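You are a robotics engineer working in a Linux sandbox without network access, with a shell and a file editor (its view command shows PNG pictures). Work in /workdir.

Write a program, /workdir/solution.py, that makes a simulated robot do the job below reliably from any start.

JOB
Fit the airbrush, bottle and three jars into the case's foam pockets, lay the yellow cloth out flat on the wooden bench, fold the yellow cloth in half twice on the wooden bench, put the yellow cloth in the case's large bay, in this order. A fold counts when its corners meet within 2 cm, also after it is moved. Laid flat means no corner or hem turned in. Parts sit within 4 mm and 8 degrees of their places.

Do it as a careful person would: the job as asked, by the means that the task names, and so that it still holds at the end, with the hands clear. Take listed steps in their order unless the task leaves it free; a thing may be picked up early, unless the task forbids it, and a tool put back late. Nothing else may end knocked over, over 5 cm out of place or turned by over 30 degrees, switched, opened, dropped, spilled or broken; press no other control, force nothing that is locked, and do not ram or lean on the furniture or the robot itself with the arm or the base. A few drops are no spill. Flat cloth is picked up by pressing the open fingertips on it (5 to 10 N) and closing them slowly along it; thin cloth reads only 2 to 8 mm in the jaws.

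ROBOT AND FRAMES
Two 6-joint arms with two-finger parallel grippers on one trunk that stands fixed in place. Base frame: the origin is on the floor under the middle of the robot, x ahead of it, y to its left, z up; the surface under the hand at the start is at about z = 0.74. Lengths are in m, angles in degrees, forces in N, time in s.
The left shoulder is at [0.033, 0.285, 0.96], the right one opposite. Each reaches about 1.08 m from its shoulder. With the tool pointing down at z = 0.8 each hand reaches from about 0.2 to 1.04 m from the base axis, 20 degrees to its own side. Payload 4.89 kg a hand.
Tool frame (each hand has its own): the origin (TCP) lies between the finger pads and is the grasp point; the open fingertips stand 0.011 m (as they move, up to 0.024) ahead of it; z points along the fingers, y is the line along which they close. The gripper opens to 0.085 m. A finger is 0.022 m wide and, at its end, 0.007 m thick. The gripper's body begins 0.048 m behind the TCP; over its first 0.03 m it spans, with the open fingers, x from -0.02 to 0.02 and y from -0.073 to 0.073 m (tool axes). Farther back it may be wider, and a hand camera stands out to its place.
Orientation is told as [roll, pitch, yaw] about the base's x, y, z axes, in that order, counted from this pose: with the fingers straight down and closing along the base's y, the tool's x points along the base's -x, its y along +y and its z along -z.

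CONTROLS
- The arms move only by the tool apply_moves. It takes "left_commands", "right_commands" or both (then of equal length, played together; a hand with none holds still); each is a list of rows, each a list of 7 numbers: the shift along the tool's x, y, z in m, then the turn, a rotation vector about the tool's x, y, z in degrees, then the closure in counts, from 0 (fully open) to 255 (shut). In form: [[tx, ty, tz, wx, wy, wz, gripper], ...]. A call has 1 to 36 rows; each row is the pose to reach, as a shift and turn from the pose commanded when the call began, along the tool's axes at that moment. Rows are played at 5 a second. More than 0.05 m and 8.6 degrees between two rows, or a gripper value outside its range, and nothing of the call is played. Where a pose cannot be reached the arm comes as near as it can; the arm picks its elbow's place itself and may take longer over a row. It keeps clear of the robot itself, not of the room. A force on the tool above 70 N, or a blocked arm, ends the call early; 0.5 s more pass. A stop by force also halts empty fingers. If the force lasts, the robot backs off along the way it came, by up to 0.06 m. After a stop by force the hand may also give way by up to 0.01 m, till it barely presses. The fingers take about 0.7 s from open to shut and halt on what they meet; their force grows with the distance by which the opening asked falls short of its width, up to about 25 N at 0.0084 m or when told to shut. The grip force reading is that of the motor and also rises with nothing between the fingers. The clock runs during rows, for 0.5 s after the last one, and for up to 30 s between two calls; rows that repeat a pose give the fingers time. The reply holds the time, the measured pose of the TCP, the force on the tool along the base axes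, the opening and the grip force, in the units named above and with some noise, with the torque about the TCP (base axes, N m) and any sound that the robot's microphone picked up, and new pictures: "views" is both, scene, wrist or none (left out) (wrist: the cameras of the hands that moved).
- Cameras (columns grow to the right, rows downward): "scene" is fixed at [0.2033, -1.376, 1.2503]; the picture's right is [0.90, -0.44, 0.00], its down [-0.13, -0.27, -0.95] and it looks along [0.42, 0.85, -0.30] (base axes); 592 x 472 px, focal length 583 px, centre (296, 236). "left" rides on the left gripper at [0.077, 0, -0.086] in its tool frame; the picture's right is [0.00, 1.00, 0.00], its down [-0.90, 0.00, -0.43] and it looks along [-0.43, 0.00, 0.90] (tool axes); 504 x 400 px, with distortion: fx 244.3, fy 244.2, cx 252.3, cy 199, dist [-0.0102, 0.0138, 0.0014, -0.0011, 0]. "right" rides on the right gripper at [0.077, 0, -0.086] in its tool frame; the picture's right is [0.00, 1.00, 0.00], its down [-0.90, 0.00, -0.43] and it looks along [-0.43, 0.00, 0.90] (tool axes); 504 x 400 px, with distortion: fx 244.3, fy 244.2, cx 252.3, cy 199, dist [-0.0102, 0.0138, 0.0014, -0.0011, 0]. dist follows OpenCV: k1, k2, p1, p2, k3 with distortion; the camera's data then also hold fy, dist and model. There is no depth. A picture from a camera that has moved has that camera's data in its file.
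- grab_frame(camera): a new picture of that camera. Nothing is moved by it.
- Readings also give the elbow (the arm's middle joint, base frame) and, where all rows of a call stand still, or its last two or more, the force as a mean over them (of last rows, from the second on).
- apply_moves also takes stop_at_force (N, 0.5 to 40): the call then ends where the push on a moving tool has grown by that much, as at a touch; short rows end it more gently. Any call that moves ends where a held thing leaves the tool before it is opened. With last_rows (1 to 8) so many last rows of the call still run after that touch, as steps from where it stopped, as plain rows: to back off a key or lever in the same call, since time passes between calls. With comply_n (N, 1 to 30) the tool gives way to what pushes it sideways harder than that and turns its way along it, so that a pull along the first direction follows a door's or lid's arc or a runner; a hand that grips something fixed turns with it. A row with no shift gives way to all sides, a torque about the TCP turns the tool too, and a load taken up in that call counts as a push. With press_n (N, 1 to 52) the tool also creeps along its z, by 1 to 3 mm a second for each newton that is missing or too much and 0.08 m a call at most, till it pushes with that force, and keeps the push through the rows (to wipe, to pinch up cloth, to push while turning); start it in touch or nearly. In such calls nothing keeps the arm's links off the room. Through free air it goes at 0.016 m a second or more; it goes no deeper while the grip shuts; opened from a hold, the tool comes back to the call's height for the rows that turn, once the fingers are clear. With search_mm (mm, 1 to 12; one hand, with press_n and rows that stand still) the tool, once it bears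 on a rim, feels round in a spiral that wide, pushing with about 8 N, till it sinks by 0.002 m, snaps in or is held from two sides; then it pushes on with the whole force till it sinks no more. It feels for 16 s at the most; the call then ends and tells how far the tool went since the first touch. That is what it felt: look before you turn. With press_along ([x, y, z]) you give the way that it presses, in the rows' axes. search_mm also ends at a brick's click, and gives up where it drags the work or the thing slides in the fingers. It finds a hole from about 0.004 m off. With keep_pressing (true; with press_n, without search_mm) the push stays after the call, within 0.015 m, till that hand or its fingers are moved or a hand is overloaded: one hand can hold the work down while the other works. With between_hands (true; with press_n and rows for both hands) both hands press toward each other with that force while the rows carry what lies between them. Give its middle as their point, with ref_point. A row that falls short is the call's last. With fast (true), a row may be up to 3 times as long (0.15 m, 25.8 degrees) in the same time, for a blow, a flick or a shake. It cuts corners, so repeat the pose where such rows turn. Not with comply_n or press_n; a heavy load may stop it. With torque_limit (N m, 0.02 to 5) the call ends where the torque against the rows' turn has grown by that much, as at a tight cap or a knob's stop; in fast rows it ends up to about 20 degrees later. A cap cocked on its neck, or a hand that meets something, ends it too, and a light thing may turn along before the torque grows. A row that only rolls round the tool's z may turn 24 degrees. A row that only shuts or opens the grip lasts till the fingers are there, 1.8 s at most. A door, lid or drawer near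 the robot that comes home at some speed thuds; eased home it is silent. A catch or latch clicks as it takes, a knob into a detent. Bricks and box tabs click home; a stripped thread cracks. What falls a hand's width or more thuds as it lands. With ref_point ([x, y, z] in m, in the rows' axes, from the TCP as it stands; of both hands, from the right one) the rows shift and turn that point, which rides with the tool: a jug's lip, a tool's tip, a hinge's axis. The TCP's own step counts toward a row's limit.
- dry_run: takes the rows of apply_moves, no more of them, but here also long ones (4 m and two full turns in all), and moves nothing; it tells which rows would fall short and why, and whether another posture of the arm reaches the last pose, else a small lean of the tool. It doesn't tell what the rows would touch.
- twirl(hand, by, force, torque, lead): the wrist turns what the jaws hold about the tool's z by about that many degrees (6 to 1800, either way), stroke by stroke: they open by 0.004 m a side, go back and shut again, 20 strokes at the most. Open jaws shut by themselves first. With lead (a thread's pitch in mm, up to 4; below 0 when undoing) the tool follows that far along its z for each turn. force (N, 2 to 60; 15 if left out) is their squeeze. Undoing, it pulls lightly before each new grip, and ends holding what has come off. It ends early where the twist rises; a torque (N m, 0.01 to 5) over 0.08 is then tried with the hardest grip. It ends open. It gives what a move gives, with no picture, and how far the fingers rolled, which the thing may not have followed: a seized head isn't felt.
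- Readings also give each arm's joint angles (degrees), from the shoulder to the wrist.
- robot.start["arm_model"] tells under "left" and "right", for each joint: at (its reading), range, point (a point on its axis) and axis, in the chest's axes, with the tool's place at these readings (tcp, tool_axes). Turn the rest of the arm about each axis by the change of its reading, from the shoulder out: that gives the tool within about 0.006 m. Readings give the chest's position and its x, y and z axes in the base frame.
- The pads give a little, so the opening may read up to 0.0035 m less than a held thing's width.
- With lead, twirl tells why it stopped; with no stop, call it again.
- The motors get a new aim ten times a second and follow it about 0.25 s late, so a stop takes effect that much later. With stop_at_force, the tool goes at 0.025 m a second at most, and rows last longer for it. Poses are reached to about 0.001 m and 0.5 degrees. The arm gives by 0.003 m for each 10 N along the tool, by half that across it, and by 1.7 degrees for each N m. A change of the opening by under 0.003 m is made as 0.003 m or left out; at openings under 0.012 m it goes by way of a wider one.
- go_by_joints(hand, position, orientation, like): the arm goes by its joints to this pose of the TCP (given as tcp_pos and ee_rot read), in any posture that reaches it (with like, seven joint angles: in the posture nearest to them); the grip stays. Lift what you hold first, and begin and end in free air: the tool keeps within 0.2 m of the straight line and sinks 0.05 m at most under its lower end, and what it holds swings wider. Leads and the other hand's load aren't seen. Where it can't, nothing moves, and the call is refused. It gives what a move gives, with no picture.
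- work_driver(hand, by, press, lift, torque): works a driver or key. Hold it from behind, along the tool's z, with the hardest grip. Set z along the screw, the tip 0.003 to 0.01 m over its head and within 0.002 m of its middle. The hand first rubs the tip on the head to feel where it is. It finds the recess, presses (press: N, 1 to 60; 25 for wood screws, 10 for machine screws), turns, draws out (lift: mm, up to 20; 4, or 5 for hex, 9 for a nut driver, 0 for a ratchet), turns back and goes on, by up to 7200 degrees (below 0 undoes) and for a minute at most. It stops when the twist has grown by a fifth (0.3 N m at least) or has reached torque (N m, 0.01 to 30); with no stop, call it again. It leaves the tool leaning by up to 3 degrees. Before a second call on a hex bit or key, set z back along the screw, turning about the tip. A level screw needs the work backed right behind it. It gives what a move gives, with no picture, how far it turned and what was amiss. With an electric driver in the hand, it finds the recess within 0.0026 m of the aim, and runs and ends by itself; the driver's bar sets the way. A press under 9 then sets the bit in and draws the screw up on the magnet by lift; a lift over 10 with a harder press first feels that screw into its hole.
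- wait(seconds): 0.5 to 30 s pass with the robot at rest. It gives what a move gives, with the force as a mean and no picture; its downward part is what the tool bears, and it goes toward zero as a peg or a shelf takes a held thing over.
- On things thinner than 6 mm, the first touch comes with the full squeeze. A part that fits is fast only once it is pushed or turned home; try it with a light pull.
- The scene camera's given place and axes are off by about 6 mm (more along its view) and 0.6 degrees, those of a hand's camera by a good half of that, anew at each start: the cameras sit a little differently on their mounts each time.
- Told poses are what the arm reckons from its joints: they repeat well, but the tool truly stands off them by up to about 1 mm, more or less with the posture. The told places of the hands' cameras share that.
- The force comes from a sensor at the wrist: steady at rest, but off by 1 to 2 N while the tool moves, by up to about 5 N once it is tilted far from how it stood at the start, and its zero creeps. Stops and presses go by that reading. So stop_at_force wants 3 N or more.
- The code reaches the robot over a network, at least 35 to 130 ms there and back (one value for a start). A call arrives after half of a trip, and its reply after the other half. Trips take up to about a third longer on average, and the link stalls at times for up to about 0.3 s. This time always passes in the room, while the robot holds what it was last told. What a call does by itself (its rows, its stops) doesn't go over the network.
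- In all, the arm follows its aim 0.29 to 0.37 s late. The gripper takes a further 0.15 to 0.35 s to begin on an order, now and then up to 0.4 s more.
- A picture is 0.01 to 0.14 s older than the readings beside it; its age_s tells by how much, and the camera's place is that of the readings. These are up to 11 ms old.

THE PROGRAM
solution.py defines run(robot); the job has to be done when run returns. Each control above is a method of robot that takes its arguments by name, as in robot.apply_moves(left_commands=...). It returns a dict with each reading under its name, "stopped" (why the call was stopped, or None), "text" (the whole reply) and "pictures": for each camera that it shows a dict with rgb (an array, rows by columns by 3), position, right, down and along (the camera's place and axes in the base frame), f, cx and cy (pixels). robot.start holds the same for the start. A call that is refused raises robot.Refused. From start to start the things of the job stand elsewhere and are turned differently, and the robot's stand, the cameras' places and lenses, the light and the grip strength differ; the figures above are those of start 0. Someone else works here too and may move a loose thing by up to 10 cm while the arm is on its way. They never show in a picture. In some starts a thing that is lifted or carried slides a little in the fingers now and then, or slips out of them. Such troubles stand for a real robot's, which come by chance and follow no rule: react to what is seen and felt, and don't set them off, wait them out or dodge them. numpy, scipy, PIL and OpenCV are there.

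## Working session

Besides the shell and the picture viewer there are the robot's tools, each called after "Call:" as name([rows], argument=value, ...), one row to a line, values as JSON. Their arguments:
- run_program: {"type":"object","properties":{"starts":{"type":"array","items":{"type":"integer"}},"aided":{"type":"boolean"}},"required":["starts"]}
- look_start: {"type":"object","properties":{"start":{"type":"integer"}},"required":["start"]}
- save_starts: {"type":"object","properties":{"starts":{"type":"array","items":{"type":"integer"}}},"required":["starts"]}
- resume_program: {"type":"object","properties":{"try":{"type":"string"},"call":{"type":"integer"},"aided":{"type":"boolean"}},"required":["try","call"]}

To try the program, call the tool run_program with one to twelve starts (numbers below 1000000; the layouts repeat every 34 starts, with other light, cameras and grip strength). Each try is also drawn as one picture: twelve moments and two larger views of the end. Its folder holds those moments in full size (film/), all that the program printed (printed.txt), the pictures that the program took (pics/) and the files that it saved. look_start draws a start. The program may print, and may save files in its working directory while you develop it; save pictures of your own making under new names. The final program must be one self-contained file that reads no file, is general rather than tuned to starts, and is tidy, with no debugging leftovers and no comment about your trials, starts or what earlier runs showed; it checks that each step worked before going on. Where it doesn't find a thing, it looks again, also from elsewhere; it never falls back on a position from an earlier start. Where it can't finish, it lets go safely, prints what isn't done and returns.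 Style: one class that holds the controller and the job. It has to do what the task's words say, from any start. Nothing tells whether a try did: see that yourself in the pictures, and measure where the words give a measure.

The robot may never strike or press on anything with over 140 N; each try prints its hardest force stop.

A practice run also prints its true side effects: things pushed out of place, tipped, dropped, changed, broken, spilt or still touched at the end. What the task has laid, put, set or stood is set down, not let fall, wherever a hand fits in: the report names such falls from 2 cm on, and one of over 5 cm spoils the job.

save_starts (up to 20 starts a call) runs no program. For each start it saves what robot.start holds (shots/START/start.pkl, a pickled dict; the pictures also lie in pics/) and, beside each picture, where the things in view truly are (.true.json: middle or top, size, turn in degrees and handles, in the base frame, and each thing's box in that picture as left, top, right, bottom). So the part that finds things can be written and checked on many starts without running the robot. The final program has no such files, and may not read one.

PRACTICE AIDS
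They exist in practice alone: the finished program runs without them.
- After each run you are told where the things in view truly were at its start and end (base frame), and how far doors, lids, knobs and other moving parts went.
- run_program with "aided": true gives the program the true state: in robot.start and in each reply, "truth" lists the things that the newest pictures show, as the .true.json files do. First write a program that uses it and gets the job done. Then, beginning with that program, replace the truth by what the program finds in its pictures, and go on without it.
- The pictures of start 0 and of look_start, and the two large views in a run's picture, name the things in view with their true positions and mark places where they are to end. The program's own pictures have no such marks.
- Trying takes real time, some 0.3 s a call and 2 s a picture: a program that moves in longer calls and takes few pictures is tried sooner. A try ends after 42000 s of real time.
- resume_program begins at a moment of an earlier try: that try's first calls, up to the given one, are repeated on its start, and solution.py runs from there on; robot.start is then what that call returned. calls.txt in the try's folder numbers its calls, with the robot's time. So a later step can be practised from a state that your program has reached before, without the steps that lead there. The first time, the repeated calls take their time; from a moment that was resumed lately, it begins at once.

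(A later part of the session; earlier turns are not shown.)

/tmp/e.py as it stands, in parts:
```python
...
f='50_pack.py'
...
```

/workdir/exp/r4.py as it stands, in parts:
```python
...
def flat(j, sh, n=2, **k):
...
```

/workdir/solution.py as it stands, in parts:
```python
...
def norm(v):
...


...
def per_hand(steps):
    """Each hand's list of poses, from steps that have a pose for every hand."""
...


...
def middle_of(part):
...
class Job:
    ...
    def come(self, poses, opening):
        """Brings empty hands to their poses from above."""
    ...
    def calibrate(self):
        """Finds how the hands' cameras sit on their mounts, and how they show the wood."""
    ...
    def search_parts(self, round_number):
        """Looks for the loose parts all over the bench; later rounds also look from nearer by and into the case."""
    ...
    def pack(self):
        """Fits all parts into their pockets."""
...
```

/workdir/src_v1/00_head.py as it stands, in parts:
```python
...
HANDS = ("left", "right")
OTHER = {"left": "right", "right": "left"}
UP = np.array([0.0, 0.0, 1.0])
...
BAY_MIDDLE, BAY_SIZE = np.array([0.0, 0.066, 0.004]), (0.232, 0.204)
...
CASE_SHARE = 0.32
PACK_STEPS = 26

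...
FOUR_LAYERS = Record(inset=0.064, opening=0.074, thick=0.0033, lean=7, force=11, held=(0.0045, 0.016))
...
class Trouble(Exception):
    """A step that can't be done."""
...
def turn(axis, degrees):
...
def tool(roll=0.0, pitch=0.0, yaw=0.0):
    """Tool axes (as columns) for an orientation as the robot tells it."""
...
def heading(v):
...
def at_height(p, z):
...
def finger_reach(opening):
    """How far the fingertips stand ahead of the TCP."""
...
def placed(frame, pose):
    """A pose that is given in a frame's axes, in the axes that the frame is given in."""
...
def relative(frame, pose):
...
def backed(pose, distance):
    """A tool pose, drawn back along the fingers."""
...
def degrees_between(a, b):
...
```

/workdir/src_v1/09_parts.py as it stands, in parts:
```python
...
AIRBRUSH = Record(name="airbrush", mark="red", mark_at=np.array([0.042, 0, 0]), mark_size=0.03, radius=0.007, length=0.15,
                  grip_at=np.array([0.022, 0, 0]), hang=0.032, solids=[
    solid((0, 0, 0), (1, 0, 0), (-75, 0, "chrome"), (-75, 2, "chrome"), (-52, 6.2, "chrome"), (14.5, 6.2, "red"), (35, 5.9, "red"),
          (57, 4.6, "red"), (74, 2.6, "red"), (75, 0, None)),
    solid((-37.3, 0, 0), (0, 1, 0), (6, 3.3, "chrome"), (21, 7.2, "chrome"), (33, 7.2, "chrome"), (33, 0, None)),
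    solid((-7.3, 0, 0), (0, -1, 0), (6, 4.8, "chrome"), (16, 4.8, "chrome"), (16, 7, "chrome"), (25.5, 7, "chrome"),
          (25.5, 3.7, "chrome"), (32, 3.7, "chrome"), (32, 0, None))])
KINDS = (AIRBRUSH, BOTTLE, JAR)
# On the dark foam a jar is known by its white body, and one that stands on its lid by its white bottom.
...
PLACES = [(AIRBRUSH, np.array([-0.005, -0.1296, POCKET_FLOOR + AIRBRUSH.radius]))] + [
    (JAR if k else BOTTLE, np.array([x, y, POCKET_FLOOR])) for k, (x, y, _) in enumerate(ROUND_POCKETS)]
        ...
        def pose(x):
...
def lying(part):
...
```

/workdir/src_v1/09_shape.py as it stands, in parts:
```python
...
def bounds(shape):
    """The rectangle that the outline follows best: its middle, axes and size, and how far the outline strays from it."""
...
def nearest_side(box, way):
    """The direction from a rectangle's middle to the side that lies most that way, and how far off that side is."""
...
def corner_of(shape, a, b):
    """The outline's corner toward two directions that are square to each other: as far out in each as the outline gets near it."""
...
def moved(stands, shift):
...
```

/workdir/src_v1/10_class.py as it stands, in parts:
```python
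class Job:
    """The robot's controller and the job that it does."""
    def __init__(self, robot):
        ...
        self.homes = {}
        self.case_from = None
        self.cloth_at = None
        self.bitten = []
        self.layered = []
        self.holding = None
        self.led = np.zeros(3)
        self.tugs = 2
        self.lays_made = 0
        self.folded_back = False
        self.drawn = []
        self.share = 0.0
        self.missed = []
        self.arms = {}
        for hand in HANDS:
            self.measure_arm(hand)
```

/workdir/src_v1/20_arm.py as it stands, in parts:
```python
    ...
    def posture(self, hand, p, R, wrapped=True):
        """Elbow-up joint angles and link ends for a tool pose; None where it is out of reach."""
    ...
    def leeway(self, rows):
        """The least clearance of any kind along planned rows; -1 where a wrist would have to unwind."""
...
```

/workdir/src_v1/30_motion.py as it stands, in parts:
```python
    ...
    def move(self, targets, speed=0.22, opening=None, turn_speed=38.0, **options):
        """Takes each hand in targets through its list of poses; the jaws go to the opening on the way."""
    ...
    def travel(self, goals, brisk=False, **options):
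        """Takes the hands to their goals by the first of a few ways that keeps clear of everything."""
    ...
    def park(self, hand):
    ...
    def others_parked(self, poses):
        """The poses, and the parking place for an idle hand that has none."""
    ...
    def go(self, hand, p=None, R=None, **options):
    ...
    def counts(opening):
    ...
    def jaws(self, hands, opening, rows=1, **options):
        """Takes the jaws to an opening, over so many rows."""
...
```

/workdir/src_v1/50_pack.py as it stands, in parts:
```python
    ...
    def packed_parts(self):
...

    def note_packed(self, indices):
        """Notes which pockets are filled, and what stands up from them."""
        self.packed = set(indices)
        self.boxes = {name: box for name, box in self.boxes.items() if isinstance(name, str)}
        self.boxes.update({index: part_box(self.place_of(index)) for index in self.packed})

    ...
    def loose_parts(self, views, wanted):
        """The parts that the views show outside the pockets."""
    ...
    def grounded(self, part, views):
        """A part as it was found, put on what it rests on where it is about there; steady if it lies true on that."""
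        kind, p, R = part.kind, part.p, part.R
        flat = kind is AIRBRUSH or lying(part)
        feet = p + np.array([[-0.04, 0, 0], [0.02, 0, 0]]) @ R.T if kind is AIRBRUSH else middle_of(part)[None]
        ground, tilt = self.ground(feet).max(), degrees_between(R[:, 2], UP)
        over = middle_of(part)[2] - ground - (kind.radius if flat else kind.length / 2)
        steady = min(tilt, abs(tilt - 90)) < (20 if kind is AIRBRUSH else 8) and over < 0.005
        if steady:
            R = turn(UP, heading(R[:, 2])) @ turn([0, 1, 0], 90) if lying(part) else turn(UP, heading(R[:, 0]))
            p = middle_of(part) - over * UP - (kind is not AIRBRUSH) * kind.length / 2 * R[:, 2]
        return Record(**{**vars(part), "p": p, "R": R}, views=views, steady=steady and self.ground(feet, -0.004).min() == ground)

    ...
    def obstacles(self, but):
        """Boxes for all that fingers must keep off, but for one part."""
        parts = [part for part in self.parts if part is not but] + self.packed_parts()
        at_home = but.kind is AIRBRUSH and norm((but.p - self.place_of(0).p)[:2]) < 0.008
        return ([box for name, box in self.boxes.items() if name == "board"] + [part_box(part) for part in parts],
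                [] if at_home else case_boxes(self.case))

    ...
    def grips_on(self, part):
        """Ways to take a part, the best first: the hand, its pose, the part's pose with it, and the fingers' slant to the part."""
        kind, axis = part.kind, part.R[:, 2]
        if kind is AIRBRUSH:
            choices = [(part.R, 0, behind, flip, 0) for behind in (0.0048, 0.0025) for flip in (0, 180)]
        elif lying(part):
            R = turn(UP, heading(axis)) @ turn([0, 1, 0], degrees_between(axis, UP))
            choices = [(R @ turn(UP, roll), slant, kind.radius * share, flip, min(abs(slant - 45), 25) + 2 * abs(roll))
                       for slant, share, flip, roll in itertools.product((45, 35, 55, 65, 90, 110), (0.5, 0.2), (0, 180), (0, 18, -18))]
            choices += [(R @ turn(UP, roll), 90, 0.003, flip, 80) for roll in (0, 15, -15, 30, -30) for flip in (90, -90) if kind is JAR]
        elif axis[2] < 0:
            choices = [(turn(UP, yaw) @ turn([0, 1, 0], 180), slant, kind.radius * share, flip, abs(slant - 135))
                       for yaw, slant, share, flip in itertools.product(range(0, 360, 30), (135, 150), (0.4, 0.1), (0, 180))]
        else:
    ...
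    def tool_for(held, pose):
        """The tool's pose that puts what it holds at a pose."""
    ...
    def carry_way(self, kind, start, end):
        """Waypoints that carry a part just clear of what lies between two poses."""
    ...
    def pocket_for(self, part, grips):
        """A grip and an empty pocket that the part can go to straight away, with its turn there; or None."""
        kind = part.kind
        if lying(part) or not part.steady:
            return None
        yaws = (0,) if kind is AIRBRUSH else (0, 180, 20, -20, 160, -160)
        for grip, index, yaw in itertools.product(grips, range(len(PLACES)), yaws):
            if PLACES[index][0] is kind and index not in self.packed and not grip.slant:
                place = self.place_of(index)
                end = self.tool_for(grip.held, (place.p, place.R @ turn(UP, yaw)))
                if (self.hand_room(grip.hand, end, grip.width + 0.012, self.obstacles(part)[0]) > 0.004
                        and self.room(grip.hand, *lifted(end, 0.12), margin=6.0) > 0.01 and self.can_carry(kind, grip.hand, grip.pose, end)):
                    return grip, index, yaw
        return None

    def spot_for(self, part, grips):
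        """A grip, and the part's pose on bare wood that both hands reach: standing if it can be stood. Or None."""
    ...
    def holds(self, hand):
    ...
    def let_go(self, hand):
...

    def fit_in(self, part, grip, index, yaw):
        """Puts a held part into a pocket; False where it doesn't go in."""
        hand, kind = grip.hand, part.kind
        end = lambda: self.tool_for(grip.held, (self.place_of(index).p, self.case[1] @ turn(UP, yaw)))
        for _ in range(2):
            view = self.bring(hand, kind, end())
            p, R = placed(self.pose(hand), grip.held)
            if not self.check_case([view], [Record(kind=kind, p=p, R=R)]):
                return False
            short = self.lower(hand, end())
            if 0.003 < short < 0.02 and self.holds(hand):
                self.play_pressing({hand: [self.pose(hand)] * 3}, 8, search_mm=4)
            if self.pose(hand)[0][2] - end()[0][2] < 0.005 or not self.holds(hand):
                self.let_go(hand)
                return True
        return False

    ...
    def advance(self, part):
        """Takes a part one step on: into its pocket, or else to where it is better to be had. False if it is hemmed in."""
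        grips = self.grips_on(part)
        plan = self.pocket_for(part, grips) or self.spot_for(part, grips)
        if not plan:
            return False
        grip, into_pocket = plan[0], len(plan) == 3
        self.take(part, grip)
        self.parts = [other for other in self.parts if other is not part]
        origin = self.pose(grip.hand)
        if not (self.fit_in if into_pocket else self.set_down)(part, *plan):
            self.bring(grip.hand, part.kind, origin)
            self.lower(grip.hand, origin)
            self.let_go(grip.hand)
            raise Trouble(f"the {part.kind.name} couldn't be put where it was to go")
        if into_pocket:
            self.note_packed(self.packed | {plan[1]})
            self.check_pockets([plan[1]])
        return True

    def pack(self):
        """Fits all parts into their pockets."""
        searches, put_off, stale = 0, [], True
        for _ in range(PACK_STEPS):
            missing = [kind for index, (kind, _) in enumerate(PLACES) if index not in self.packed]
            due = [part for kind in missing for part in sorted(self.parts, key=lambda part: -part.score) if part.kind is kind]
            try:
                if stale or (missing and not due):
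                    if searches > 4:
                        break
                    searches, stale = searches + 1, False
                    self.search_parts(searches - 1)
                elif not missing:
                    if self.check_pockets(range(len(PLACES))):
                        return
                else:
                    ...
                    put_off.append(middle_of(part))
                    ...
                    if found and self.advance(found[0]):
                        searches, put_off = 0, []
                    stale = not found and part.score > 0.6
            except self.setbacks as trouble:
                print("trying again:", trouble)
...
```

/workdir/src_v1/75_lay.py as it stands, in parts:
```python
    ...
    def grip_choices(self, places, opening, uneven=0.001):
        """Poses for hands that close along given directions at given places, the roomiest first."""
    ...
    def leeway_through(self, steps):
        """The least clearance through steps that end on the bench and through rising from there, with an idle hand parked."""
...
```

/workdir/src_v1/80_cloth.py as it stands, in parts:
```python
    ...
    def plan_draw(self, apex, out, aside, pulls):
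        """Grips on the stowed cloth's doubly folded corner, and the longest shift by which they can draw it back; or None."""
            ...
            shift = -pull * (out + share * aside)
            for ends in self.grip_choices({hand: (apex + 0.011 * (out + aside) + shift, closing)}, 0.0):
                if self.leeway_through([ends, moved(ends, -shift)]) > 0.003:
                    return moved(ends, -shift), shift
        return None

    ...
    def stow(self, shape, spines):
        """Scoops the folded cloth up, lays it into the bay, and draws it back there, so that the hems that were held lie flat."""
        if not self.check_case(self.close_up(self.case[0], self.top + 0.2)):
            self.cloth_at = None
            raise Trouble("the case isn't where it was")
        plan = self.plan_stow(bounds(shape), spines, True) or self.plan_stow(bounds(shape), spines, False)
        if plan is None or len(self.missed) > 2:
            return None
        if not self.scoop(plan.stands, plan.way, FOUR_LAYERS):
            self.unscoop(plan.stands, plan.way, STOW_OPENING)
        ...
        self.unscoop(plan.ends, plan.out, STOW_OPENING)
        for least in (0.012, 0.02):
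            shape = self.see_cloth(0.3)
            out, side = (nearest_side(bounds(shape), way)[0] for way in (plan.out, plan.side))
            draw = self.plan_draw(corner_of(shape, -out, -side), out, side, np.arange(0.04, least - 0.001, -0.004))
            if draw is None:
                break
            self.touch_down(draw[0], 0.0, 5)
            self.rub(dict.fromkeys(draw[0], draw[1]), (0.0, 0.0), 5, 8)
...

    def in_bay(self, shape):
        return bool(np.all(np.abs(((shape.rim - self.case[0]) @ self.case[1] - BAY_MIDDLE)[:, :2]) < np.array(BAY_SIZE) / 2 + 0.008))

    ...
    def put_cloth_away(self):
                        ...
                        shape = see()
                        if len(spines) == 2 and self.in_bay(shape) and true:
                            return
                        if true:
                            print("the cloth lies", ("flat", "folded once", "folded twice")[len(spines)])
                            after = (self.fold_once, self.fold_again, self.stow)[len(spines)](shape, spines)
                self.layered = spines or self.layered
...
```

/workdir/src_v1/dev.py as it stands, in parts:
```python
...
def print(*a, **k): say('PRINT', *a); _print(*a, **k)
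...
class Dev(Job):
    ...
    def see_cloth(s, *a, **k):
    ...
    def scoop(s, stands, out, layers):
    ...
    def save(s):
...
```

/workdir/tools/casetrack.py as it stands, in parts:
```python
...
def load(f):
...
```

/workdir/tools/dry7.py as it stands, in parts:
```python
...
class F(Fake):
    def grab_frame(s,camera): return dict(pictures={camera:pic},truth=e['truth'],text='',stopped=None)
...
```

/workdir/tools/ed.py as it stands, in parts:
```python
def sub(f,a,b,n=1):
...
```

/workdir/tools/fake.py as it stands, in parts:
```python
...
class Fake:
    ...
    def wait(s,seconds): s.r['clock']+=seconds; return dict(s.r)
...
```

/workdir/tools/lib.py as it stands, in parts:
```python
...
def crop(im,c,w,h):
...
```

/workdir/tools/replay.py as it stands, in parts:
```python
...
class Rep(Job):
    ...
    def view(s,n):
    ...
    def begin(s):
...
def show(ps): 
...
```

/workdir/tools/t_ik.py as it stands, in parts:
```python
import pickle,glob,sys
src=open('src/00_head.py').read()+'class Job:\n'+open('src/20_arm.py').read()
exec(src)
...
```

```bash
cd /workdir; cat > /tmp/e1.py <<'E'
exec(open('tools/ed.py').read())
# draw stays in the bay
sub('80_cloth.py','''            for ends in self.grip_choices({hand: (apex + 0.011 * (out + aside) + shift, closing)}, 0.0):
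                if self.leeway_through([ends, moved(ends, -shift)]) > 0.003:''','''            for ends in self.grip_choices({hand: (apex + 0.011 * (out + aside) + shift, closing)}, 0.0):
                if self.in_bay(ends[hand][0]) and self.leeway_through([ends, moved(ends, -shift)]) > 0.003:''')
sub('80_cloth.py','''        for least in (0.012, 0.02):
            shape = self.see_cloth(0.3)
            out, side = (nearest_side(bounds(shape), way)[0] for way in (plan.out, plan.side))
            draw = self.plan_draw(corner_of(shape, -out, -side), out, side, np.arange(0.04, least - 0.001, -0.004))
            if draw is None:
                break
            self.touch_down''','''        self.stows_made += 1
        shape = self.see_cloth(0.3)
        out, side = (nearest_side(bounds(shape), way)[0] for way in (plan.out, plan.side))
        draw = self.plan_draw(corner_of(shape, -out, -side), out, side, np.arange(0.04, 0.007, -0.003))
        if draw:
            self.touch_down''')
sub('80_cloth.py','''    def in_bay(self, shape):
        return bool(np.all(np.abs(((shape.rim - self.case[0]) @ self.case[1] - BAY_MIDDLE)[:, :2]) < np.array(BAY_SIZE) / 2 + 0.008))''','''    def in_bay(self, points):
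        return bool(np.all(np.abs(((points - self.case[0]) @ self.case[1] - BAY_MIDDLE)[..., :2]) < np.array(BAY_SIZE) / 2 + 0.008))''')
sub('80_cloth.py','self.in_bay(shape) and true','self.in_bay(shape.rim) and true')
sub('80_cloth.py','''            raise Trouble("the case isn't where it was")
''','''            raise Trouble("the case isn't where it was")
        if self.in_bay(shape.rim):
            return spines
''')
sub('80_cloth.py','''so that the hems that were held lie flat."""
''','''so that the hems that were held lie flat.

        Every second time, the finger that goes under it bears harder on the bench."""
''')
sub('80_cloth.py','''        if not self.scoop(plan.stands, plan.way, FOUR_LAYERS):''','''        layers = Record(**{**vars(FOUR_LAYERS), "thick": FOUR_LAYERS.thick + 0.0006 * (self.stows_made % 2)})
        if not self.scoop(plan.stands, plan.way, layers):''')
sub('10_class.py','''        self.lays_made = 0
''','''        self.lays_made = 0
        self.stows_made = 0
''')
# packing
sub('00_head.py','PACK_STEPS = 26','PACK_STEPS = 40')
sub('50_pack.py','''    def note_packed(self, indices):''','''    def missing(self):
        """The kinds of part whose pockets are empty."""
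        return [kind for index, (kind, _) in enumerate(PLACES) if index not in self.packed]

    def note_packed(self, indices):''')
sub('50_pack.py','''        parts = [part for part in self.parts if part is not but] + self.packed_parts()
''','''        parts = [part for part in self.parts if part is not but and any(part.kind is kind for kind in self.missing())] + self.packed_parts()
''')
sub('50_pack.py','''            missing = [kind for index, (kind, _) in enumerate(PLACES) if index not in self.packed]
            due''','''            missing = self.missing()
            due''')
sub('50_pack.py','''                        searches, put_off = 0, []
''','''                        searches, put_off = 0, put_off * (len(self.missing()) >= len(missing))
''')
sub('50_pack.py','''        steady = min(tilt, abs(tilt - 90)) < (20 if kind is AIRBRUSH else 8) and over < 0.005
        if steady:
            R = turn(UP, heading(R[:, 2])) @ turn([0, 1, 0], 90) if lying(part) else turn(UP, heading(R[:, 0]))
''','''        steady = (min(tilt, 180 - tilt) < 20 if kind is AIRBRUSH else min(tilt, abs(tilt - 90)) < 8) and over < 0.005
        if steady:
            R = turn(UP, heading(R[:, 2])) @ turn([0, 1, 0], 90) if lying(part) else turn(UP, heading(R[:, 0])) @ turn([1, 0, 0], 180 * (tilt > 90))
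''')
sub('50_pack.py','''            choices = [(part.R, 0, behind, flip, 0) for behind in (0.0048, 0.0025) for flip in (0, 180)]
''','''            rolls = [0, 180] if abs(axis[2]) > 0.7 else [0, 60, 90, 120, 180, -120, -90, -60]
            R = max((part.R @ turn([1, 0, 0], roll) for roll in rolls), key=lambda R: R[2, 2])
            choices = [(R, 0, behind, flip, 0) for behind in (0.0048, 0.0025) for flip in (0, 180)]
''')
sub('50_pack.py','''        if lying(part) or not part.steady:
            return None
''','''        if part.R[2, 2] < 0.7 or not part.steady:
            return None
''')
sub('50_pack.py','''    def fit_in(self, part''','''    def hand_over(self, grip):
        """Passes the airbrush to the other hand, which takes it from the far side and so turns it over; gives that hand's grip."""
        giver, taker = grip.hand, OTHER[grip.hand]
        middle, ways = np.array([0.55, 0.0, self.top + 0.27]), []
        self.go(giver, at_height(self.pose(giver)[0], self.top + 0.2), speed=0.12)
        for yaw, flip, final in itertools.product((0, 90, 180, 270), (0, 180), (0, 90, -90)):
            R = turn([1, 0, 0], -90 * self.side(giver)) @ turn(UP, yaw)
            over = middle, R @ turn([1, 0, 0], 180)
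            taking = backed(placed(over, (HANDLE_END, tool(yaw=flip))), finger_reach(0.01) - 0.01)
            meeting = {giver: self.tool_for(grip.held, (middle, R)), taker: backed(taking, 0.07)}
            upright = (middle + [0, 0.05 * self.side(taker), 0], tool(yaw=final))
            room = min(self.leeway(self.plan({hand: [pose] for hand, pose in meeting.items()}, 0.22)),
                       self.leeway_through([{giver: backed(meeting[giver], 0.1), taker: taking}, self.others_parked({taker: upright})]))
            swing = sum(degrees_between(a[1][:, 1], b[1][:, 1]) for a, b in ((self.pose(giver), meeting[giver]), (taking, upright)))
            ways.append((min(room, 0.015) - 2e-5 * swing, meeting, taking, upright, relative(backed(taking, 0.005), over)))
        _, meeting, taking, upright, held = max(ways, key=lambda way: way[0])
        self.closure[taker] = self.counts(0.04)
        self.travel(meeting, speed=0.15, turn_speed=30)
        if self.holds(giver) and self.move({taker: [taking]}, speed=0.025, stop_at_force=6):
            self.jaws([taker], 0.0, rows=3)
            self.jaws([taker], 0.0)
        self.held_width = 0.011
        keeper, free = (taker, giver) if self.holds(taker) else (giver, taker)
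        self.let_go(free)
        self.travel({keeper: upright, free: self.park(free)}, speed=0.15, turn_speed=30)
        if not self.holds(taker):
            raise Trouble("the airbrush wasn't handed over")
        return Record(hand=taker, pose=self.pose(taker), held=held, slant=0, width=self.held_width)

    def fit_in(self, part''')
sub('50_pack.py','''        origin = self.pose(grip.hand)
        if not''','''        origin = self.pose(grip.hand)
        if part.kind is AIRBRUSH and part.R[2, 2] < -0.7:
            grip = self.hand_over(grip)
            plan = self.spot_for(part, [grip]) or (grip, plan[1])
            origin = self.tool_for(grip.held, (part.p, part.R @ turn([1, 0, 0], 180)))
        if not''')
sub('09_parts.py','''KINDS = (AIRBRUSH''','''HANDLE_END = np.array([0.05, 0, 0])
KINDS = (AIRBRUSH''')
E
python3 /tmp/e1.py; grep -n -A6 "def leeway_through" src/*.py; grep -n -A3 "^def backed\|^def placed\|^def relative\|^def finger_reach\|^def tool\|^HAND_BALLS" src/00_head.py; sed -n 40,56p runs/066_start179/calls.txt | tr '\n' ';'; sed -n '/^def sub/,/^$/p' tools/ed.py
```

```text
src/75_lay.py:143:    def leeway_through(self, steps):
src/75_lay.py-144-        """The least clearance through steps that end on the bench and through rising from there, with an idle hand parked."""
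src/75_lay.py-145-        return self.leeway(per_hand([self.others_parked(step) for step in [*steps, moved(steps[-1], 0.13 * UP)]]))
src/75_lay.py-146-
src/75_lay.py-147-    @staticmethod
src/75_lay.py-148-    def in_frame(poses, facing):
src/75_lay.py-149-        """Poses as seen from their middle, looking in a direction."""
17:HAND_BALLS = np.array([[0.08, 0, -0.095, 0.032], [0.05, 0, -0.125, 0.03], [0, 0.045, -0.06, 0.028],
18-                       [0, -0.045, -0.06, 0.028], [0, 0.035, -0.01, 0.022], [0, -0.035, -0.01, 0.022],
19-                       [0, 0, 0.005, 0.02]])
20-FINGER_REACH = 0.0238
--
88:def tool(roll=0.0, pitch=0.0, yaw=0.0):
89-    """Tool axes (as columns) for an orientation as the robot tells it."""
90-    return Rotation.from_euler("xyz", [roll, pitch, yaw], degrees=True).as_matrix() @ TOOL_DOWN
91-
--
109:def finger_reach(opening):
110-    """How far the fingertips stand ahead of the TCP."""
111-    return float(np.interp(opening, [0, 0.02, 0.04, 0.055, 0.07, FULL_OPENING], [FINGER_REACH, 0.0237, 0.0225, 0.0202, 0.0165, 0.011]))
112-
--
134:def placed(frame, pose):
135-    """A pose that is given in a frame's axes, in the axes that the frame is given in."""
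136-    return frame[0] + frame[1] @ pose[0], frame[1] @ pose[1]
137-
--
139:def relative(frame, pose):
140-    return frame[1].T @ (pose[0] - frame[0]), frame[1].T @ pose[1]
141-
142-
143:def backed(pose, distance):
144-    """A tool pose, drawn back along the fingers."""
145-    return pose[0] - distance * pose[1][:, 2], pose[1]
146-
40 58.1 s apply_moves;41 60.1 s apply_moves;42 61.0 s apply_moves;43 66.0 s apply_moves;44 69.5 s apply_moves;45 70.6 s wait;46 71.7 s apply_moves;47 74.8 s apply_moves;48 75.8 s wait;49 75.8 s grab_frame;50 76.9 s wait;51 77.0 s grab_frame;52 78.6 s apply_moves;53 79.7 s wait;54 79.7 s grab_frame;55 80.8 s wait;56 80.8 s grab_frame;def sub(f,a,b,n=1):
    f='/workdir/src/'+f if '/' not in f else f
    s=open(f).read(); assert s.count(a)>=1,(f,a); open(f,'w').write(s.replace(a,b,n))
def cut(f,a,b,new):
    f='/workdir/src/'+f if '/' not in f else f
    s=open(f).read(); i=s.index(a); k=s.index(b,i) if b else len(s); open(f,'w').write(s[:i]+new+s[k:])
```

```bash
cd /workdir; sed -i 's/relative(backed(taking, 0.005), over)/relative(backed(taking, 0.0055), over)/; s/self.top + 0.27\]), \[\]/self.top + 0.22]), []/; s/at_height(self.pose(giver)\[0\], self.top + 0.2), speed/at_height(self.pose(giver)[0], middle[2]), speed/' src/50_pack.py; cat tools/build.py; ls exp; grep -l "arm_model" exp/*.py src/dev.py; grep -n "arm_model" exp/*.py src/dev.py | cut -c1-260 | head -5; python3 tools/build.py; cp solution.py /tmp/v2.py; cp final_v1.py solution.py
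cat > /tmp/r179.py <<'E'
exec(open('tools/replay.py').read())
class R2(Rep):
    def holds(s,h): return True
    def move(s,t,speed=.22,**k):
        print('  move',{h:(np.round(v[-1][0],3).tolist(),np.round(v[-1][1][:,2],1).tolist()) for h,v in t.items()},'lee %.3f'%s.leeway(s.plan(t,.22)),sys._getframe(1).f_code.co_name) if s.loud else 0
        return super().move(t,speed,**k)
    loud=False
    def take(s,part,grip): s.come({grip.hand:backed(grip.pose,.07)},.03); s.go(grip.hand,grip.pose[0]); s.loud=True
    def set_down(s,part,grip,goal): print('SET',grip.hand,goal[0],heading(goal[1][:,0])); e=s.tool_for(grip.held,goal); s.move({grip.hand:s.carry_way(part.kind,s.pose(grip.hand),e)}); print(e[0]); return True
j=R2('066_start179',179); j.begin()
j.note_packed([1,2,3,4]); pt=np.array([.521,-.089,.751])
vs=[j.view(n) for n in (475,478)]
found=j.loose_parts(vs,lambda p: norm((p-pt)[:2])<0.13); show(found); j.parts=found
g=j.grips_on(found[0]); print(len(g),[(x.hand,x.slant,round(x.gap,3)) for x in g[:6]])
print(j.advance(found[0]))
E
SRC=/tmp/v2.py timeout 200 python3 /tmp/r179.py
```

```text
"""build.py [experiment]: joins src into solution.py"""
import glob,sys
def source(): return ''.join(open(f).read() for f in sorted(glob.glob('/workdir/src/[0-9]*.py')))
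if __name__=='__main__':
    s=source()
    if len(sys.argv)>1: s+=open('/workdir/src/dev.py').read()+open(f'/workdir/exp/{sys.argv[1]}.py').read()
    else: s+='\ndef run(robot):\n    Job(robot).run()\n'
    compile(s,'solution.py','exec'); open('/workdir/solution.py','w').write(s)
c1.py
c2.py
c3.py
c4.py
c5.py
c6.py
c7.py
c8.py
common.py
d1.py
p1.py
q117.txt
q119.txt
queue.txt
r0.py
r1.py
r2.py
r3.py
r4.py
r5.py
r6.py
r7.py
r8.py
src/dev.py
src/dev.py:33:                 reading={k: x for k, x in s.reading.items() if k not in ('pictures', 'text', 'arm_model', 'truth')})
    airbrush [ 0.524 -0.09   0.751] score 0.79 tilt 180 steady True
8 [('right', 0, np.float64(0.011)), ('left', 0, np.float64(0.011)), ('left', 0, np.float64(0.011)), ('right', 0, np.float64(0.021)), ('right', 0, np.float64(0.011)), ('left', 0, np.float64(0.021))]
  move {'right': ([0.54, -0.075, 0.96], [0.0, 0.0, -1.0])} lee 0.049 go
  move {'right': ([0.55, -0.019, 0.982], [0.0, 1.0, -0.0]), 'left': ([0.55, 0.084, 1.01], [-0.0, -1.0, 0.0])} lee -1.000 travel
  move {'left': ([0.55, 0.014, 1.01], [-0.0, -1.0, 0.0])} lee -1.000 hand_over
  move {'right': ([0.55, -0.084, 0.982], [0.0, 1.0, 0.0])} lee -1.000 let_go
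  move {'left': ([0.55, 0.05, 0.96], [0.0, 0.0, -1.0]), 'right': ([0.4, -0.56, 1.02], [0.0, 0.0, -1.0])} lee -1.000 travel
SET left [0.4   0.09  0.747] 59.99999999999999
  move {'left': ([0.425, 0.133, 0.985], [0.0, -0.0, -1.0])} lee 0.178 set_down
[0.425      0.13330127 0.76625   ]
True<string>:1177: UserWarning: Gimbal lock detected. Setting third angle to zero since it is not possible to uniquely determine all angles.
```

```bash
cd /workdir; cat > /tmp/ho.py <<'E'
exec(open('tools/replay.py').read())
j=Job(Fake(179)); j.bench=Record(near=.35,far=1.14,left=.66,right=-.52)
print(j.arms['left'].limits.tolist())
for x in (.45,.55,.7,.8):
  for hd in (-30,0,30):
    for z in (.96,1.04):
      s=f'{x} {hd} {z} '
      for hand in HANDS:
        for yaw in (0,90,180,270):
            R=turn(UP,hd)@turn([1,0,0],-90*j.side(hand))@turn(UP,yaw)@tool()
            p=np.array([x,0,z]); q=j.posture(hand,p,R)
            s+=' %.2f'%j.room(hand,p,R)
        s+=' '+str(q and np.round(q.joints).astype(int).tolist())+' |'
      print(s)
E
SRC=/tmp/v2.py timeout 200 python3 /tmp/ho.py; sed -n 20,62p src/dev.py | cut -c1-200; head -20 exp/r8.py | cut -c1-200
```

```text
[[-170.0, 170.0], [-95.0, 112.0], [2.0, 164.0], [-66.0, 273.0], [-170.0, 170.0], [-175.0, 175.0]]
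0.45 -30 0.96  0.15 0.17 0.15 -1.00 [8, 34, 96, 40, 22, 180] | -1.00 -1.00 -1.00 -1.00 [15, 47, 133, 269, 45, 180] |
0.45 -30 1.04  0.23 0.24 0.23 -1.00 [8, 28, 92, 30, 22, 180] | 0.10 0.10 0.10 -1.00 [15, 32, 135, 257, 45, 180] |
0.45 0 0.96  -1.00 -1.00 -1.00 -1.00 [6, 48, 118, 257, 6, 0] | -1.00 -1.00 -1.00 -1.00 [6, 48, 118, 257, 6, 180] |
0.45 0 1.04  -1.00 -1.00 -1.00 -1.00 [6, 37, 120, 247, 6, 0] | -1.00 -1.00 -1.00 -1.00 [6, 37, 120, 247, 6, 180] |
0.45 30 0.96  -1.00 -1.00 -1.00 -1.00 [15, 47, 133, 269, 45, 0] | 0.15 -1.00 0.15 0.17 [8, 34, 96, 40, 22, 0] |
0.45 30 1.04  0.10 -1.00 0.10 0.10 [15, 32, 135, 257, 45, 0] | 0.23 -1.00 0.23 0.24 [8, 28, 92, 30, 22, 0] |
0.55 -30 0.96  0.15 0.17 0.15 -1.00 [7, 44, 77, 31, 23, 180] | 0.06 0.06 0.06 -1.00 [11, 48, 119, 257, 41, 180] |
0.55 -30 1.04  0.23 0.24 0.23 -1.00 [7, 39, 73, 22, 23, 180] | 0.14 0.14 0.14 -1.00 [11, 36, 121, 247, 41, 180] |
0.55 0 0.96  -1.00 -1.00 -1.00 -1.00 [5, 53, 102, 245, 5, 0] | -1.00 -1.00 -1.00 -1.00 [5, 53, 102, 245, 5, 180] |
0.55 0 1.04  -1.00 -1.00 -1.00 -1.00 [5, 43, 104, 237, 5, 0] | -1.00 -1.00 -1.00 -1.00 [5, 43, 104, 237, 5, 180] |
0.55 30 0.96  0.06 -1.00 0.06 0.06 [11, 48, 119, 257, 41, 0] | 0.15 -1.00 0.15 0.17 [7, 44, 77, 31, 23, 0] |
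0.55 30 1.04  0.14 -1.00 0.14 0.14 [11, 36, 121, 247, 41, 0] | 0.23 -1.00 0.23 0.25 [7, 39, 73, 22, 23, 0] |
0.7 -30 0.96  0.15 0.17 0.15 -1.00 [6, 67, 32, 10, 24, 180] | 0.06 0.06 0.06 -1.00 [8, 55, 95, 240, 38, 180] |
0.7 -30 1.04  0.23 0.24 0.23 -1.00 [6, 65, 24, 0, 24, 180] | 0.14 0.14 0.14 -1.00 [8, 46, 97, 233, 38, 180] |
0.7 0 0.96  -1.00 -1.00 -1.00 -1.00 [4, 64, 73, 227, 4, 0] | -1.00 -1.00 -1.00 -1.00 [4, 64, 73, 227, 4, 180] |
0.7 0 1.04  -1.00 -1.00 -1.00 -1.00 [4, 56, 74, 221, 4, 0] | -1.00 -1.00 -1.00 -1.00 [4, 56, 74, 221, 4, 180] |
0.7 30 0.96  0.06 -1.00 0.06 0.06 [8, 55, 95, 240, 38, 0] | 0.15 -1.00 0.15 0.17 [6, 67, 32, 10, 24, 0] |
0.7 30 1.04  0.14 -1.00 0.14 0.14 [8, 46, 97, 233, 38, 0] | 0.23 -1.00 0.23 0.25 [6, 65, 24, 0, 24, 0] |
0.8 -30 0.96  -1.00 -1.00 -1.00 -1.00 None | 0.06 0.06 0.06 -1.00 [7, 63, 75, 228, 37, 180] |
0.8 -30 1.04  -1.00 -1.00 -1.00 -1.00 None | 0.14 0.14 0.14 -1.00 [7, 55, 77, 222, 37, 180] |
0.8 0 0.96  -1.00 -1.00 -1.00 -1.00 [3, 76, 45, 211, 3, 0] | -1.00 -1.00 -1.00 -1.00 [3, 76, 45, 211, 3, 180] |
0.8 0 1.04  -1.00 -1.00 -1.00 -1.00 [3, 69, 47, 206, 3, 0] | -1.00 -1.00 -1.00 -1.00 [3, 69, 47, 206, 3, 180] |
0.8 30 0.96  0.06 -1.00 0.06 0.06 [7, 63, 75, 228, 37, 0] | -1.00 -1.00 -1.00 -1.00 None |
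0.8 30 1.04  0.14 -1.00 0.14 0.14 [7, 55, 77, 222, 37, 0] | -1.00 -1.00 -1.00 -1.00 None |
        return g
class Dev(Job):
    def __init__(s, robot):
        s.log = []; s.t0 = time.time(); s.limit = 1800
        super().__init__(Tap(robot, s))
        s.T = robot.start.get('truth')
    def look(s, camera, tag=''):
        v = super().look(camera)
        s.T = s.frame.get('truth', s.T)
        v.index = len(s.log); tag = tag or ' '.join(sys._getframe(k).f_code.co_name for k in (1, 2, 3) if sys._getframe(k).f_code.co_name[0] != '<')
        tag = tag.replace('look ', '')
        pic = {k: x for k, x in s.frame['pictures'][camera].items() if k != 'rgb'}
        e = dict(cam=camera, tag=tag, pic=pic, truth=s.frame.get('truth'), mount=s.mount[camera], wood=s.wood.get(camera), call=s.robot.n,
                 reading={k: x for k, x in s.reading.items() if k not in ('pictures', 'text', 'arm_model', 'truth')})
        s.log.append(tag); pickle.dump(e, PK); PK.flush()
        say('  look', v.index, camera, tag, 'call', s.robot.n)
        return v
    def play(s, poses, closures=None, **o):
        lee = s.leeway(poses)
        ok = super().play(poses, closures, **o)
        r = s.reading
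        say('   [%d %.0f/%.0f]' % (s.robot.n, r['clock'], time.time() - s.t0), ' | '.join(f"{h[0]} {r[h+'_tcp_pos']} {r[h+'_ee_rot']} w={r[h+'_gripper_width']} F={r[h+'_ft_force']}" + (f" T={r[h+'_tor
              *[l[:200] for l in r['text'].split('\n') if 'out of reach' in l or 'sound' in l or 'heard' in l or 'search' in l])
        return ok
    def true(s, name):
        return [o for o in (s.T or []) if o['name'] == name]
    def versus(s, part):
        T = s.true({'jar': 'mixing jar', 'bottle': 'cleaner bottle', 'airbrush': 'airbrush'}[part.kind.name]); m = middle_of(part)
        txt = f'{part.kind.name} {getattr(part,"score",0):.2f} at {m.round(3)} tilt {degrees_between(part.R[:,2],UP):.0f}'
        if T:
            o = min(T, key=lambda o: norm(m - o['centre'])); txt += f' err {mm(m - o["centre"])} true tilt {o["tilt"]}'
        return txt
    def inspect(s, point):
        f = super().inspect(point); say('INSPECT', point.round(3), [s.versus(p) for p in f]); return f
    def search_parts(s, n):
        super().search_parts(n); say('SEARCH', n, [s.versus(p) for p in s.parts])
    def note_case(s, views, guess, *tries):
        ok = super().note_case(views, guess, *tries); T = s.true('airbrush case')
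        say('CASE', ok, *([s.case[0], heading(s.case[1][:, 0])] if ok else []), *([mm(s.case[0][:2] - T[0]['centre'][:2]), round(wrap(heading(s.case[1][:, 0]) - T[0]['yaw']), 1)] if T and ok else []))
    def take(s, part, grip):
        say('TAKE', s.versus(part), grip.hand, 'slant', grip.slant, 'gap %.3f' % grip.gap); super().take(part, grip); say('TOOK', s.opening(grip.hand))
    def lower(s, hand, pose):
        d = super().lower(hand, pose); say('LOWER', mm(d), s.force(hand)); return d
def experiment(j):
    print('clock', j.reading['clock'])
```

```bash
cd /workdir; cat > /tmp/e2.py <<'E'
exec(open('tools/ed.py').read())
sub('50_pack.py','''        for yaw, flip, final in itertools.product((0, 90, 180, 270), (0, 180), (0, 90, -90)):
            R = turn([1, 0, 0], -90 * self.side(giver)) @ turn(UP, yaw)
''','''        for askew, yaw, flip, final in itertools.product((38, -38), (0, 90, 180, 270), (0, 180), (0, 90, -90)):
            R = turn(UP, askew) @ turn([1, 0, 0], -90 * self.side(giver)) @ turn(UP, yaw)
''')
sub('50_pack.py','np.array([0.55, 0.0, self.top + 0.22])','np.array([0.58, 0.0, self.top + 0.24])')
sub('50_pack.py','''self.leeway_through([{giver: backed(meeting[giver], 0.1), taker: taking}, self.others_parked({taker: upright})]))''',
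'''self.leeway(per_hand([{giver: backed(meeting[giver], 0.1), taker: taking}, self.others_parked({taker: upright})])))''')
sub('50_pack.py','upright = (middle + [0, 0.05 * self.side(taker), 0], tool(yaw=final))','upright = (middle + [0, 0.05 * self.side(taker), 0], tool(yaw=askew + final))')
E
python3 /tmp/e2.py; python3 tools/build.py; cp solution.py /tmp/v2.py; cp final_v1.py solution.py; SRC=/tmp/v2.py timeout 200 python3 /tmp/r179.py 2>&1 | tail -9; grep -n "resum\|start.pkl\|pickle.load" exp/r8.py exp/r7.py exp/c8.py src/dev.py | cut -c1-240
```

```text
  move {'right': ([0.54, -0.075, 0.98], [0.0, 0.0, -1.0])} lee 0.051 go
  move {'right': ([0.568, -0.015, 1.002], [0.6, 0.8, -0.0]), 'left': ([0.632, 0.066, 1.03], [-0.6, -0.8, 0.0])} lee 0.053 travel
  move {'left': ([0.588, 0.011, 1.03], [-0.6, -0.8, 0.0])} lee -0.004 hand_over
  move {'right': ([0.528, -0.066, 1.002], [0.6, 0.8, -0.0])} lee 0.007 let_go
  move {'left': ([0.58, 0.05, 0.98], [0.0, 0.0, -1.0]), 'right': ([0.4, -0.56, 1.02], [0.0, 0.0, -1.0])} lee 0.056 travel
SET left [0.4   0.09  0.747] 59.99999999999999
  move {'left': ([0.425, 0.133, 1.005], [0.0, -0.0, -1.0])} lee 0.188 set_down
[0.425      0.13330127 0.76625   ]
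True
exp/r7.py:4:        while 1: L.append(pickle.load(f))
```

```bash
cd /workdir; cat > /tmp/mk.py <<'E'
import pickle,sys
st=pickle.load(open(f'shots/{sys.argv[1]}/start.pkl','rb'))
import numpy as np
def plain(x):
    if isinstance(x,dict): return {k:plain(v) for k,v in x.items()}
    return np.asarray(x).tolist() if not isinstance(x,str) else x
src=open('/tmp/v2.py').read().split('\ndef run(robot):')[0]
src+=f'''
class Proxy:
    def __init__(s, robot):
        s.r = robot; s.Refused = robot.Refused
        s.start = {{**robot.wait(seconds=0.5), "arm_model": {plain(st["arm_model"])!r}, "chest position": {plain(st["chest position"])!r}}}
        s.start["pictures"] = {{c: robot.grab_frame(camera=c)["pictures"][c] for c in HANDS}}
    def __getattr__(s, k): return getattr(s.r, k)
class Done(Exception): pass
class Test(Job):
    loud = False
    def play(s, poses, closures=None, **o):
        ok = super().play(poses, closures, **o); r = s.reading
        if s.loud or not ok:
            print(round(r["clock"]), ok, r["stopped"], sys._getframe(2).f_code.co_name, [(h[0], r[h + "_tcp_pos"], r[h + "_gripper_width"], r[h + "_ft_force"]) for h in poses])
            if s.loud and o.get("stop_at_force") and len(s.seen_at) < 1: s.seen_at.append(1); [s.robot.grab_frame(camera=c) for c in HANDS + ("scene",)]
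        return ok
    seen_at = []
    def hand_over(s, grip):
        s.loud = True
        try: return super().hand_over(grip)
        finally: s.loud = False
    def advance(s, part):
        print("ADVANCE", part.kind.name, middle_of(part).round(3), round(part.R[2, 2], 2), round(s.reading["clock"]))
        r = super().advance(part); print("  ->", r, s.packed)
        if {sys.argv[2]}: raise Done
        return r
import sys
def run(robot):
    j = Test(Proxy(robot)); j.calibrate()
    try:
        j.search_parts(0); print([(p.kind.name, middle_of(p).round(3)) for p in j.parts]); j.search_parts = lambda n, f=j.search_parts: f(n + 1)
        j.pack()
    except Done: pass
'''
compile(src,'s','exec'); open('solution.py','w').write(src)
E
python3 /tmp/mk.py 179 "0 in s.packed or s.reading['clock'] > 420"
```

```text
(no output)
```

Call:
resume_program(try="066_start179", call=47)

```text
start 179: the program ran to its end; ended at 453 s after 246 calls; force stops 0; side effects: none; picture: runs/069_start179/film.png
truly, at the start (base frame, m): airbrush case middle [0.574, -0.137, 0.755], turned -1.0 degrees; airbrush middle [0.381, 0.43, 0.755], turned -87.0 degrees; mixing jar middle [0.507, 0.469, 0.771], turned -154.0 degrees; mixing jar middle [0.457, 0.39, 0.771], turned -71.0 degrees; mixing jar middle [0.521, 0.581, 0.756], turned 1.0 degrees; cleaner bottle middle [0.472, 0.259, 0.759], turned 6.0 degrees; yellow cloth middle [0.611, 0.127, 0.768], its own corners [[0.58, 0.138, 0.741], [0.65, 0.06, 0.744], [0.701, 0.159, 0.741], [0.593, 0.254, 0.741]], 19% lying open; wooden bench top [0.695, 0.095, 0.74], turned -90.0 degrees; case's large bay top [0.575, -0.071, 0.744], turned -1.0 degrees; teal club t-shirt middle [0.797, 0.482, 0.784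], its own corners (two of the hem, then the upper outer ends) [[0.703, 0.474, 0.743], [0.808, 0.502, 0.742], [0.716, 0.354, 0.752], [0.728, 0.542, 0.741]], the middle of its top edge [0.907, 0.451, 0.744], 12% lying open; airbrush board middle [0.446, 0.434, 0.744], turned -87.0 degrees
truly, at the end (base frame, m): airbrush case middle [0.574, -0.136, 0.755], turned -1.0 degrees; airbrush middle [0.38, 0.097, 0.747], turned 89.0 degrees; mixing jar middle [0.507, 0.469, 0.771], turned -154.0 degrees; mixing jar middle [0.457, 0.39, 0.771], turned -71.0 degrees; cleaner bottle middle [0.656, -0.206, 0.794], turned -50.0 degrees; yellow cloth middle [0.611, 0.127, 0.768], its own corners [[0.58, 0.138, 0.741], [0.65, 0.06, 0.744], [0.701, 0.159, 0.741], [0.593, 0.254, 0.741]], 19% lying open; case's large bay top [0.575, -0.07, 0.744], turned -1.0 degrees; airbrush board middle [0.446, 0.434, 0.744], turned -87.0 degrees; hut roof middle [0.618, -0.645, 0.772], turned -90.0 degrees; end wall middle [0.69, -0.645, 0.776], turned -90.0 degrees
[('jar', array([0.507, 0.469, 0.771])), ('jar', array([0.458, 0.389, 0.771])), ('jar', array([0.522, 0.579, 0.756])), ('bottle', array([0.473, 0.259, 0.76 ]))]
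ADVANCE airbrush [ 0.523 -0.091  0.751] -1.0 194
212 True None go [('r', [0.5401, -0.077, 0.9803], 0.013, [0.5, 0.0, -1.3])]
219 True None travel [('r', [0.5685, -0.015, 1.0015], 0.013, [-0.7, 3.9, -3.3]), ('l', [0.6331, 0.066, 1.0294], 0.04, [-1.5, 0.8, 0.4])]
224 True None hand_over [('l', [0.5879, 0.0112, 1.0303], 0.0396, [-1.4, 1.1, 0.8])]
226 True None hand_over [('l', [0.5883, 0.011, 1.0303], 0.0119, [0.1, -0.4, 1.0])]
226 True None hand_over [('l', [0.5883, 0.011, 1.0303], 0.0119, [0.0, -0.7, 0.7])]
228 True None let_go [('r', [0.5687, -0.0152, 1.0015], 0.0259, [-1.0, 3.1, -2.1])]
232 True None let_go [('r', [0.5285, -0.066, 1.0011], 0.0259, [-0.6, 4.0, -1.2])]
236 True None travel [('l', [0.5802, 0.0503, 0.9797], 0.0119, [-0.4, 0.3, -0.2]), ('r', [0.3994, -0.5596, 1.0212], 0.0259, [0.6, 0.2, -0.1])]
251 False stopped in row 15 (left hand): the force on the tool changed by as much as was asked; the commanded pose now lies on the row's line, as far along as the tool got lower [('l', [0.3797, 0.1399, 0.7646], 0.0115, [-0.6, 0.3, -0.3])]
  -> True set()
ADVANCE airbrush [0.38  0.088 0.747] 1.0 265
283 False stopped in row 5 (right hand): the held thing left the tool; the commanded pose is now the measured one bring [('r', [0.409, 0.0564, 0.8198], 0.0, [0.2, -0.2, 0.4])]
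trying again: the airbrush was lost on the way
ADVANCE bottle [0.473 0.259 0.76 ] 0.0 374
402 False stopped in row 14 (left hand): the force on the tool changed by as much as was asked; the commanded pose now lies on the row's line, as far along as the tool got lower [('l', [0.7847, 0.0174, 0.786], 0.0367, [-1.2, -0.1, 0.5])]
  -> True set()
ADVANCE bottle [0.781 0.009 0.782] 1.0 416
440 False stopped in row 16 (left hand): the force on the tool changed by as much as was asked; the commanded pose now lies on the row's line, as far along as the tool got lower [('l', [0.6583, -0.2061, 0.811], 0.0374, [0.0, -0.3, 0.0])]
  -> True {1}
```

```bash
cd /workdir; cat > /tmp/e3.py <<'E'
exec(open('tools/ed.py').read())
sub('80_cloth.py','''and true:
                            return
''','''and true:
                            if late:
                                print("not done for sure: the cloth is in the bay, but its corners may not meet")
                            return
''')
E
python3 /tmp/e3.py; cp final_v1.py solution.py; cat tools/dryall.sh; timeout 60 python3 tools/casetrack.py 32 26 | head -3; python3 - <<'E'
import json,glob,os
for s in (32,29,27,24):
    fs=sorted((int(os.path.basename(f).split('_')[0]),f) for f in glob.glob(f'runs/066_start{s}/pics/*.json'))
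    print(s,[n for n,f in fs if n and abs(json.load(open(f))['position'][2]-1.126)<.025])
E
cat > tools/crop.py <<'E'
import sys,glob,numpy as np,cv2
from PIL import Image,ImageDraw
T=[]
for spec in sys.argv[2:]:
    run,ns=spec.split(':'); run=run if '_' in run else '066_start'+run
    for n in ns.split(','):
        f=glob.glob(f'runs/{run}/pics/{int(n):03d}_*.png')[0]; a=np.array(Image.open(f).convert('RGB')).astype(float)
        m=(a[...,2]<0.4*a[...,0])&(a[...,0]>70)&(a[...,1]>.6*a[...,0]); y,x=np.median(np.argwhere(m),axis=0).astype(int)
        im=Image.open(f).convert('RGB').crop((x-95,y-95,x+95,y+95)).resize((320,320),Image.LANCZOS); ImageDraw.Draw(im).text((3,3),f'{run[9:]} {n}',fill='white'); T.append(im)
c=int(sys.argv[1]); im=Image.new('RGB',(320*c,320*((len(T)+c-1)//c)))
for k,t in enumerate(T): im.paste(t,(k%c*320,k//c*320))
im.save('v/a.png')
E
```

```text
#!/bin/bash
cd /workdir; (timeout 280 python3 tools/dry2.py 0 1 2 3 4 5 6 7 8 9 10 11 > /tmp/o1 2>&1 & timeout 280 python3 tools/dry2.py 12 13 14 15 16 17 18 19 20 21 22 23 > /tmp/o2 2>&1; wait); cat /tmp/o1 /tmp/o2 | cut -c1-230 | head -40
== 32

== 26
32 [710, 727, 752, 769, 785, 1067, 1079, 1102, 1111, 1120, 1132, 1158, 1170]
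29 [574, 586, 609, 618, 621, 1015, 1027, 1049, 1059, 1068, 1498, 1510, 1535, 1547, 1570, 1579, 1588, 1600, 1625, 1637]
27 [444, 456, 479, 489, 498, 851, 868, 880, 905, 922, 938, 1200, 1423, 1435, 1457, 1466, 1476, 1488, 1513, 1525]
24 [667, 679, 702, 711, 721, 1357, 1369, 1394, 1406, 1429, 1438, 1447, 1459, 1484, 1496]
```

```bash
cd /workdir; rm -f v/a.png; timeout 60 python3 tools/crop.py 5 29:586,609,618,1027,1049,1059,1068 24:679,702,711,721 27:456,479,489,498,868,880,905,922,938 32:710,727,752,769,785
```

```text
(no output)
```

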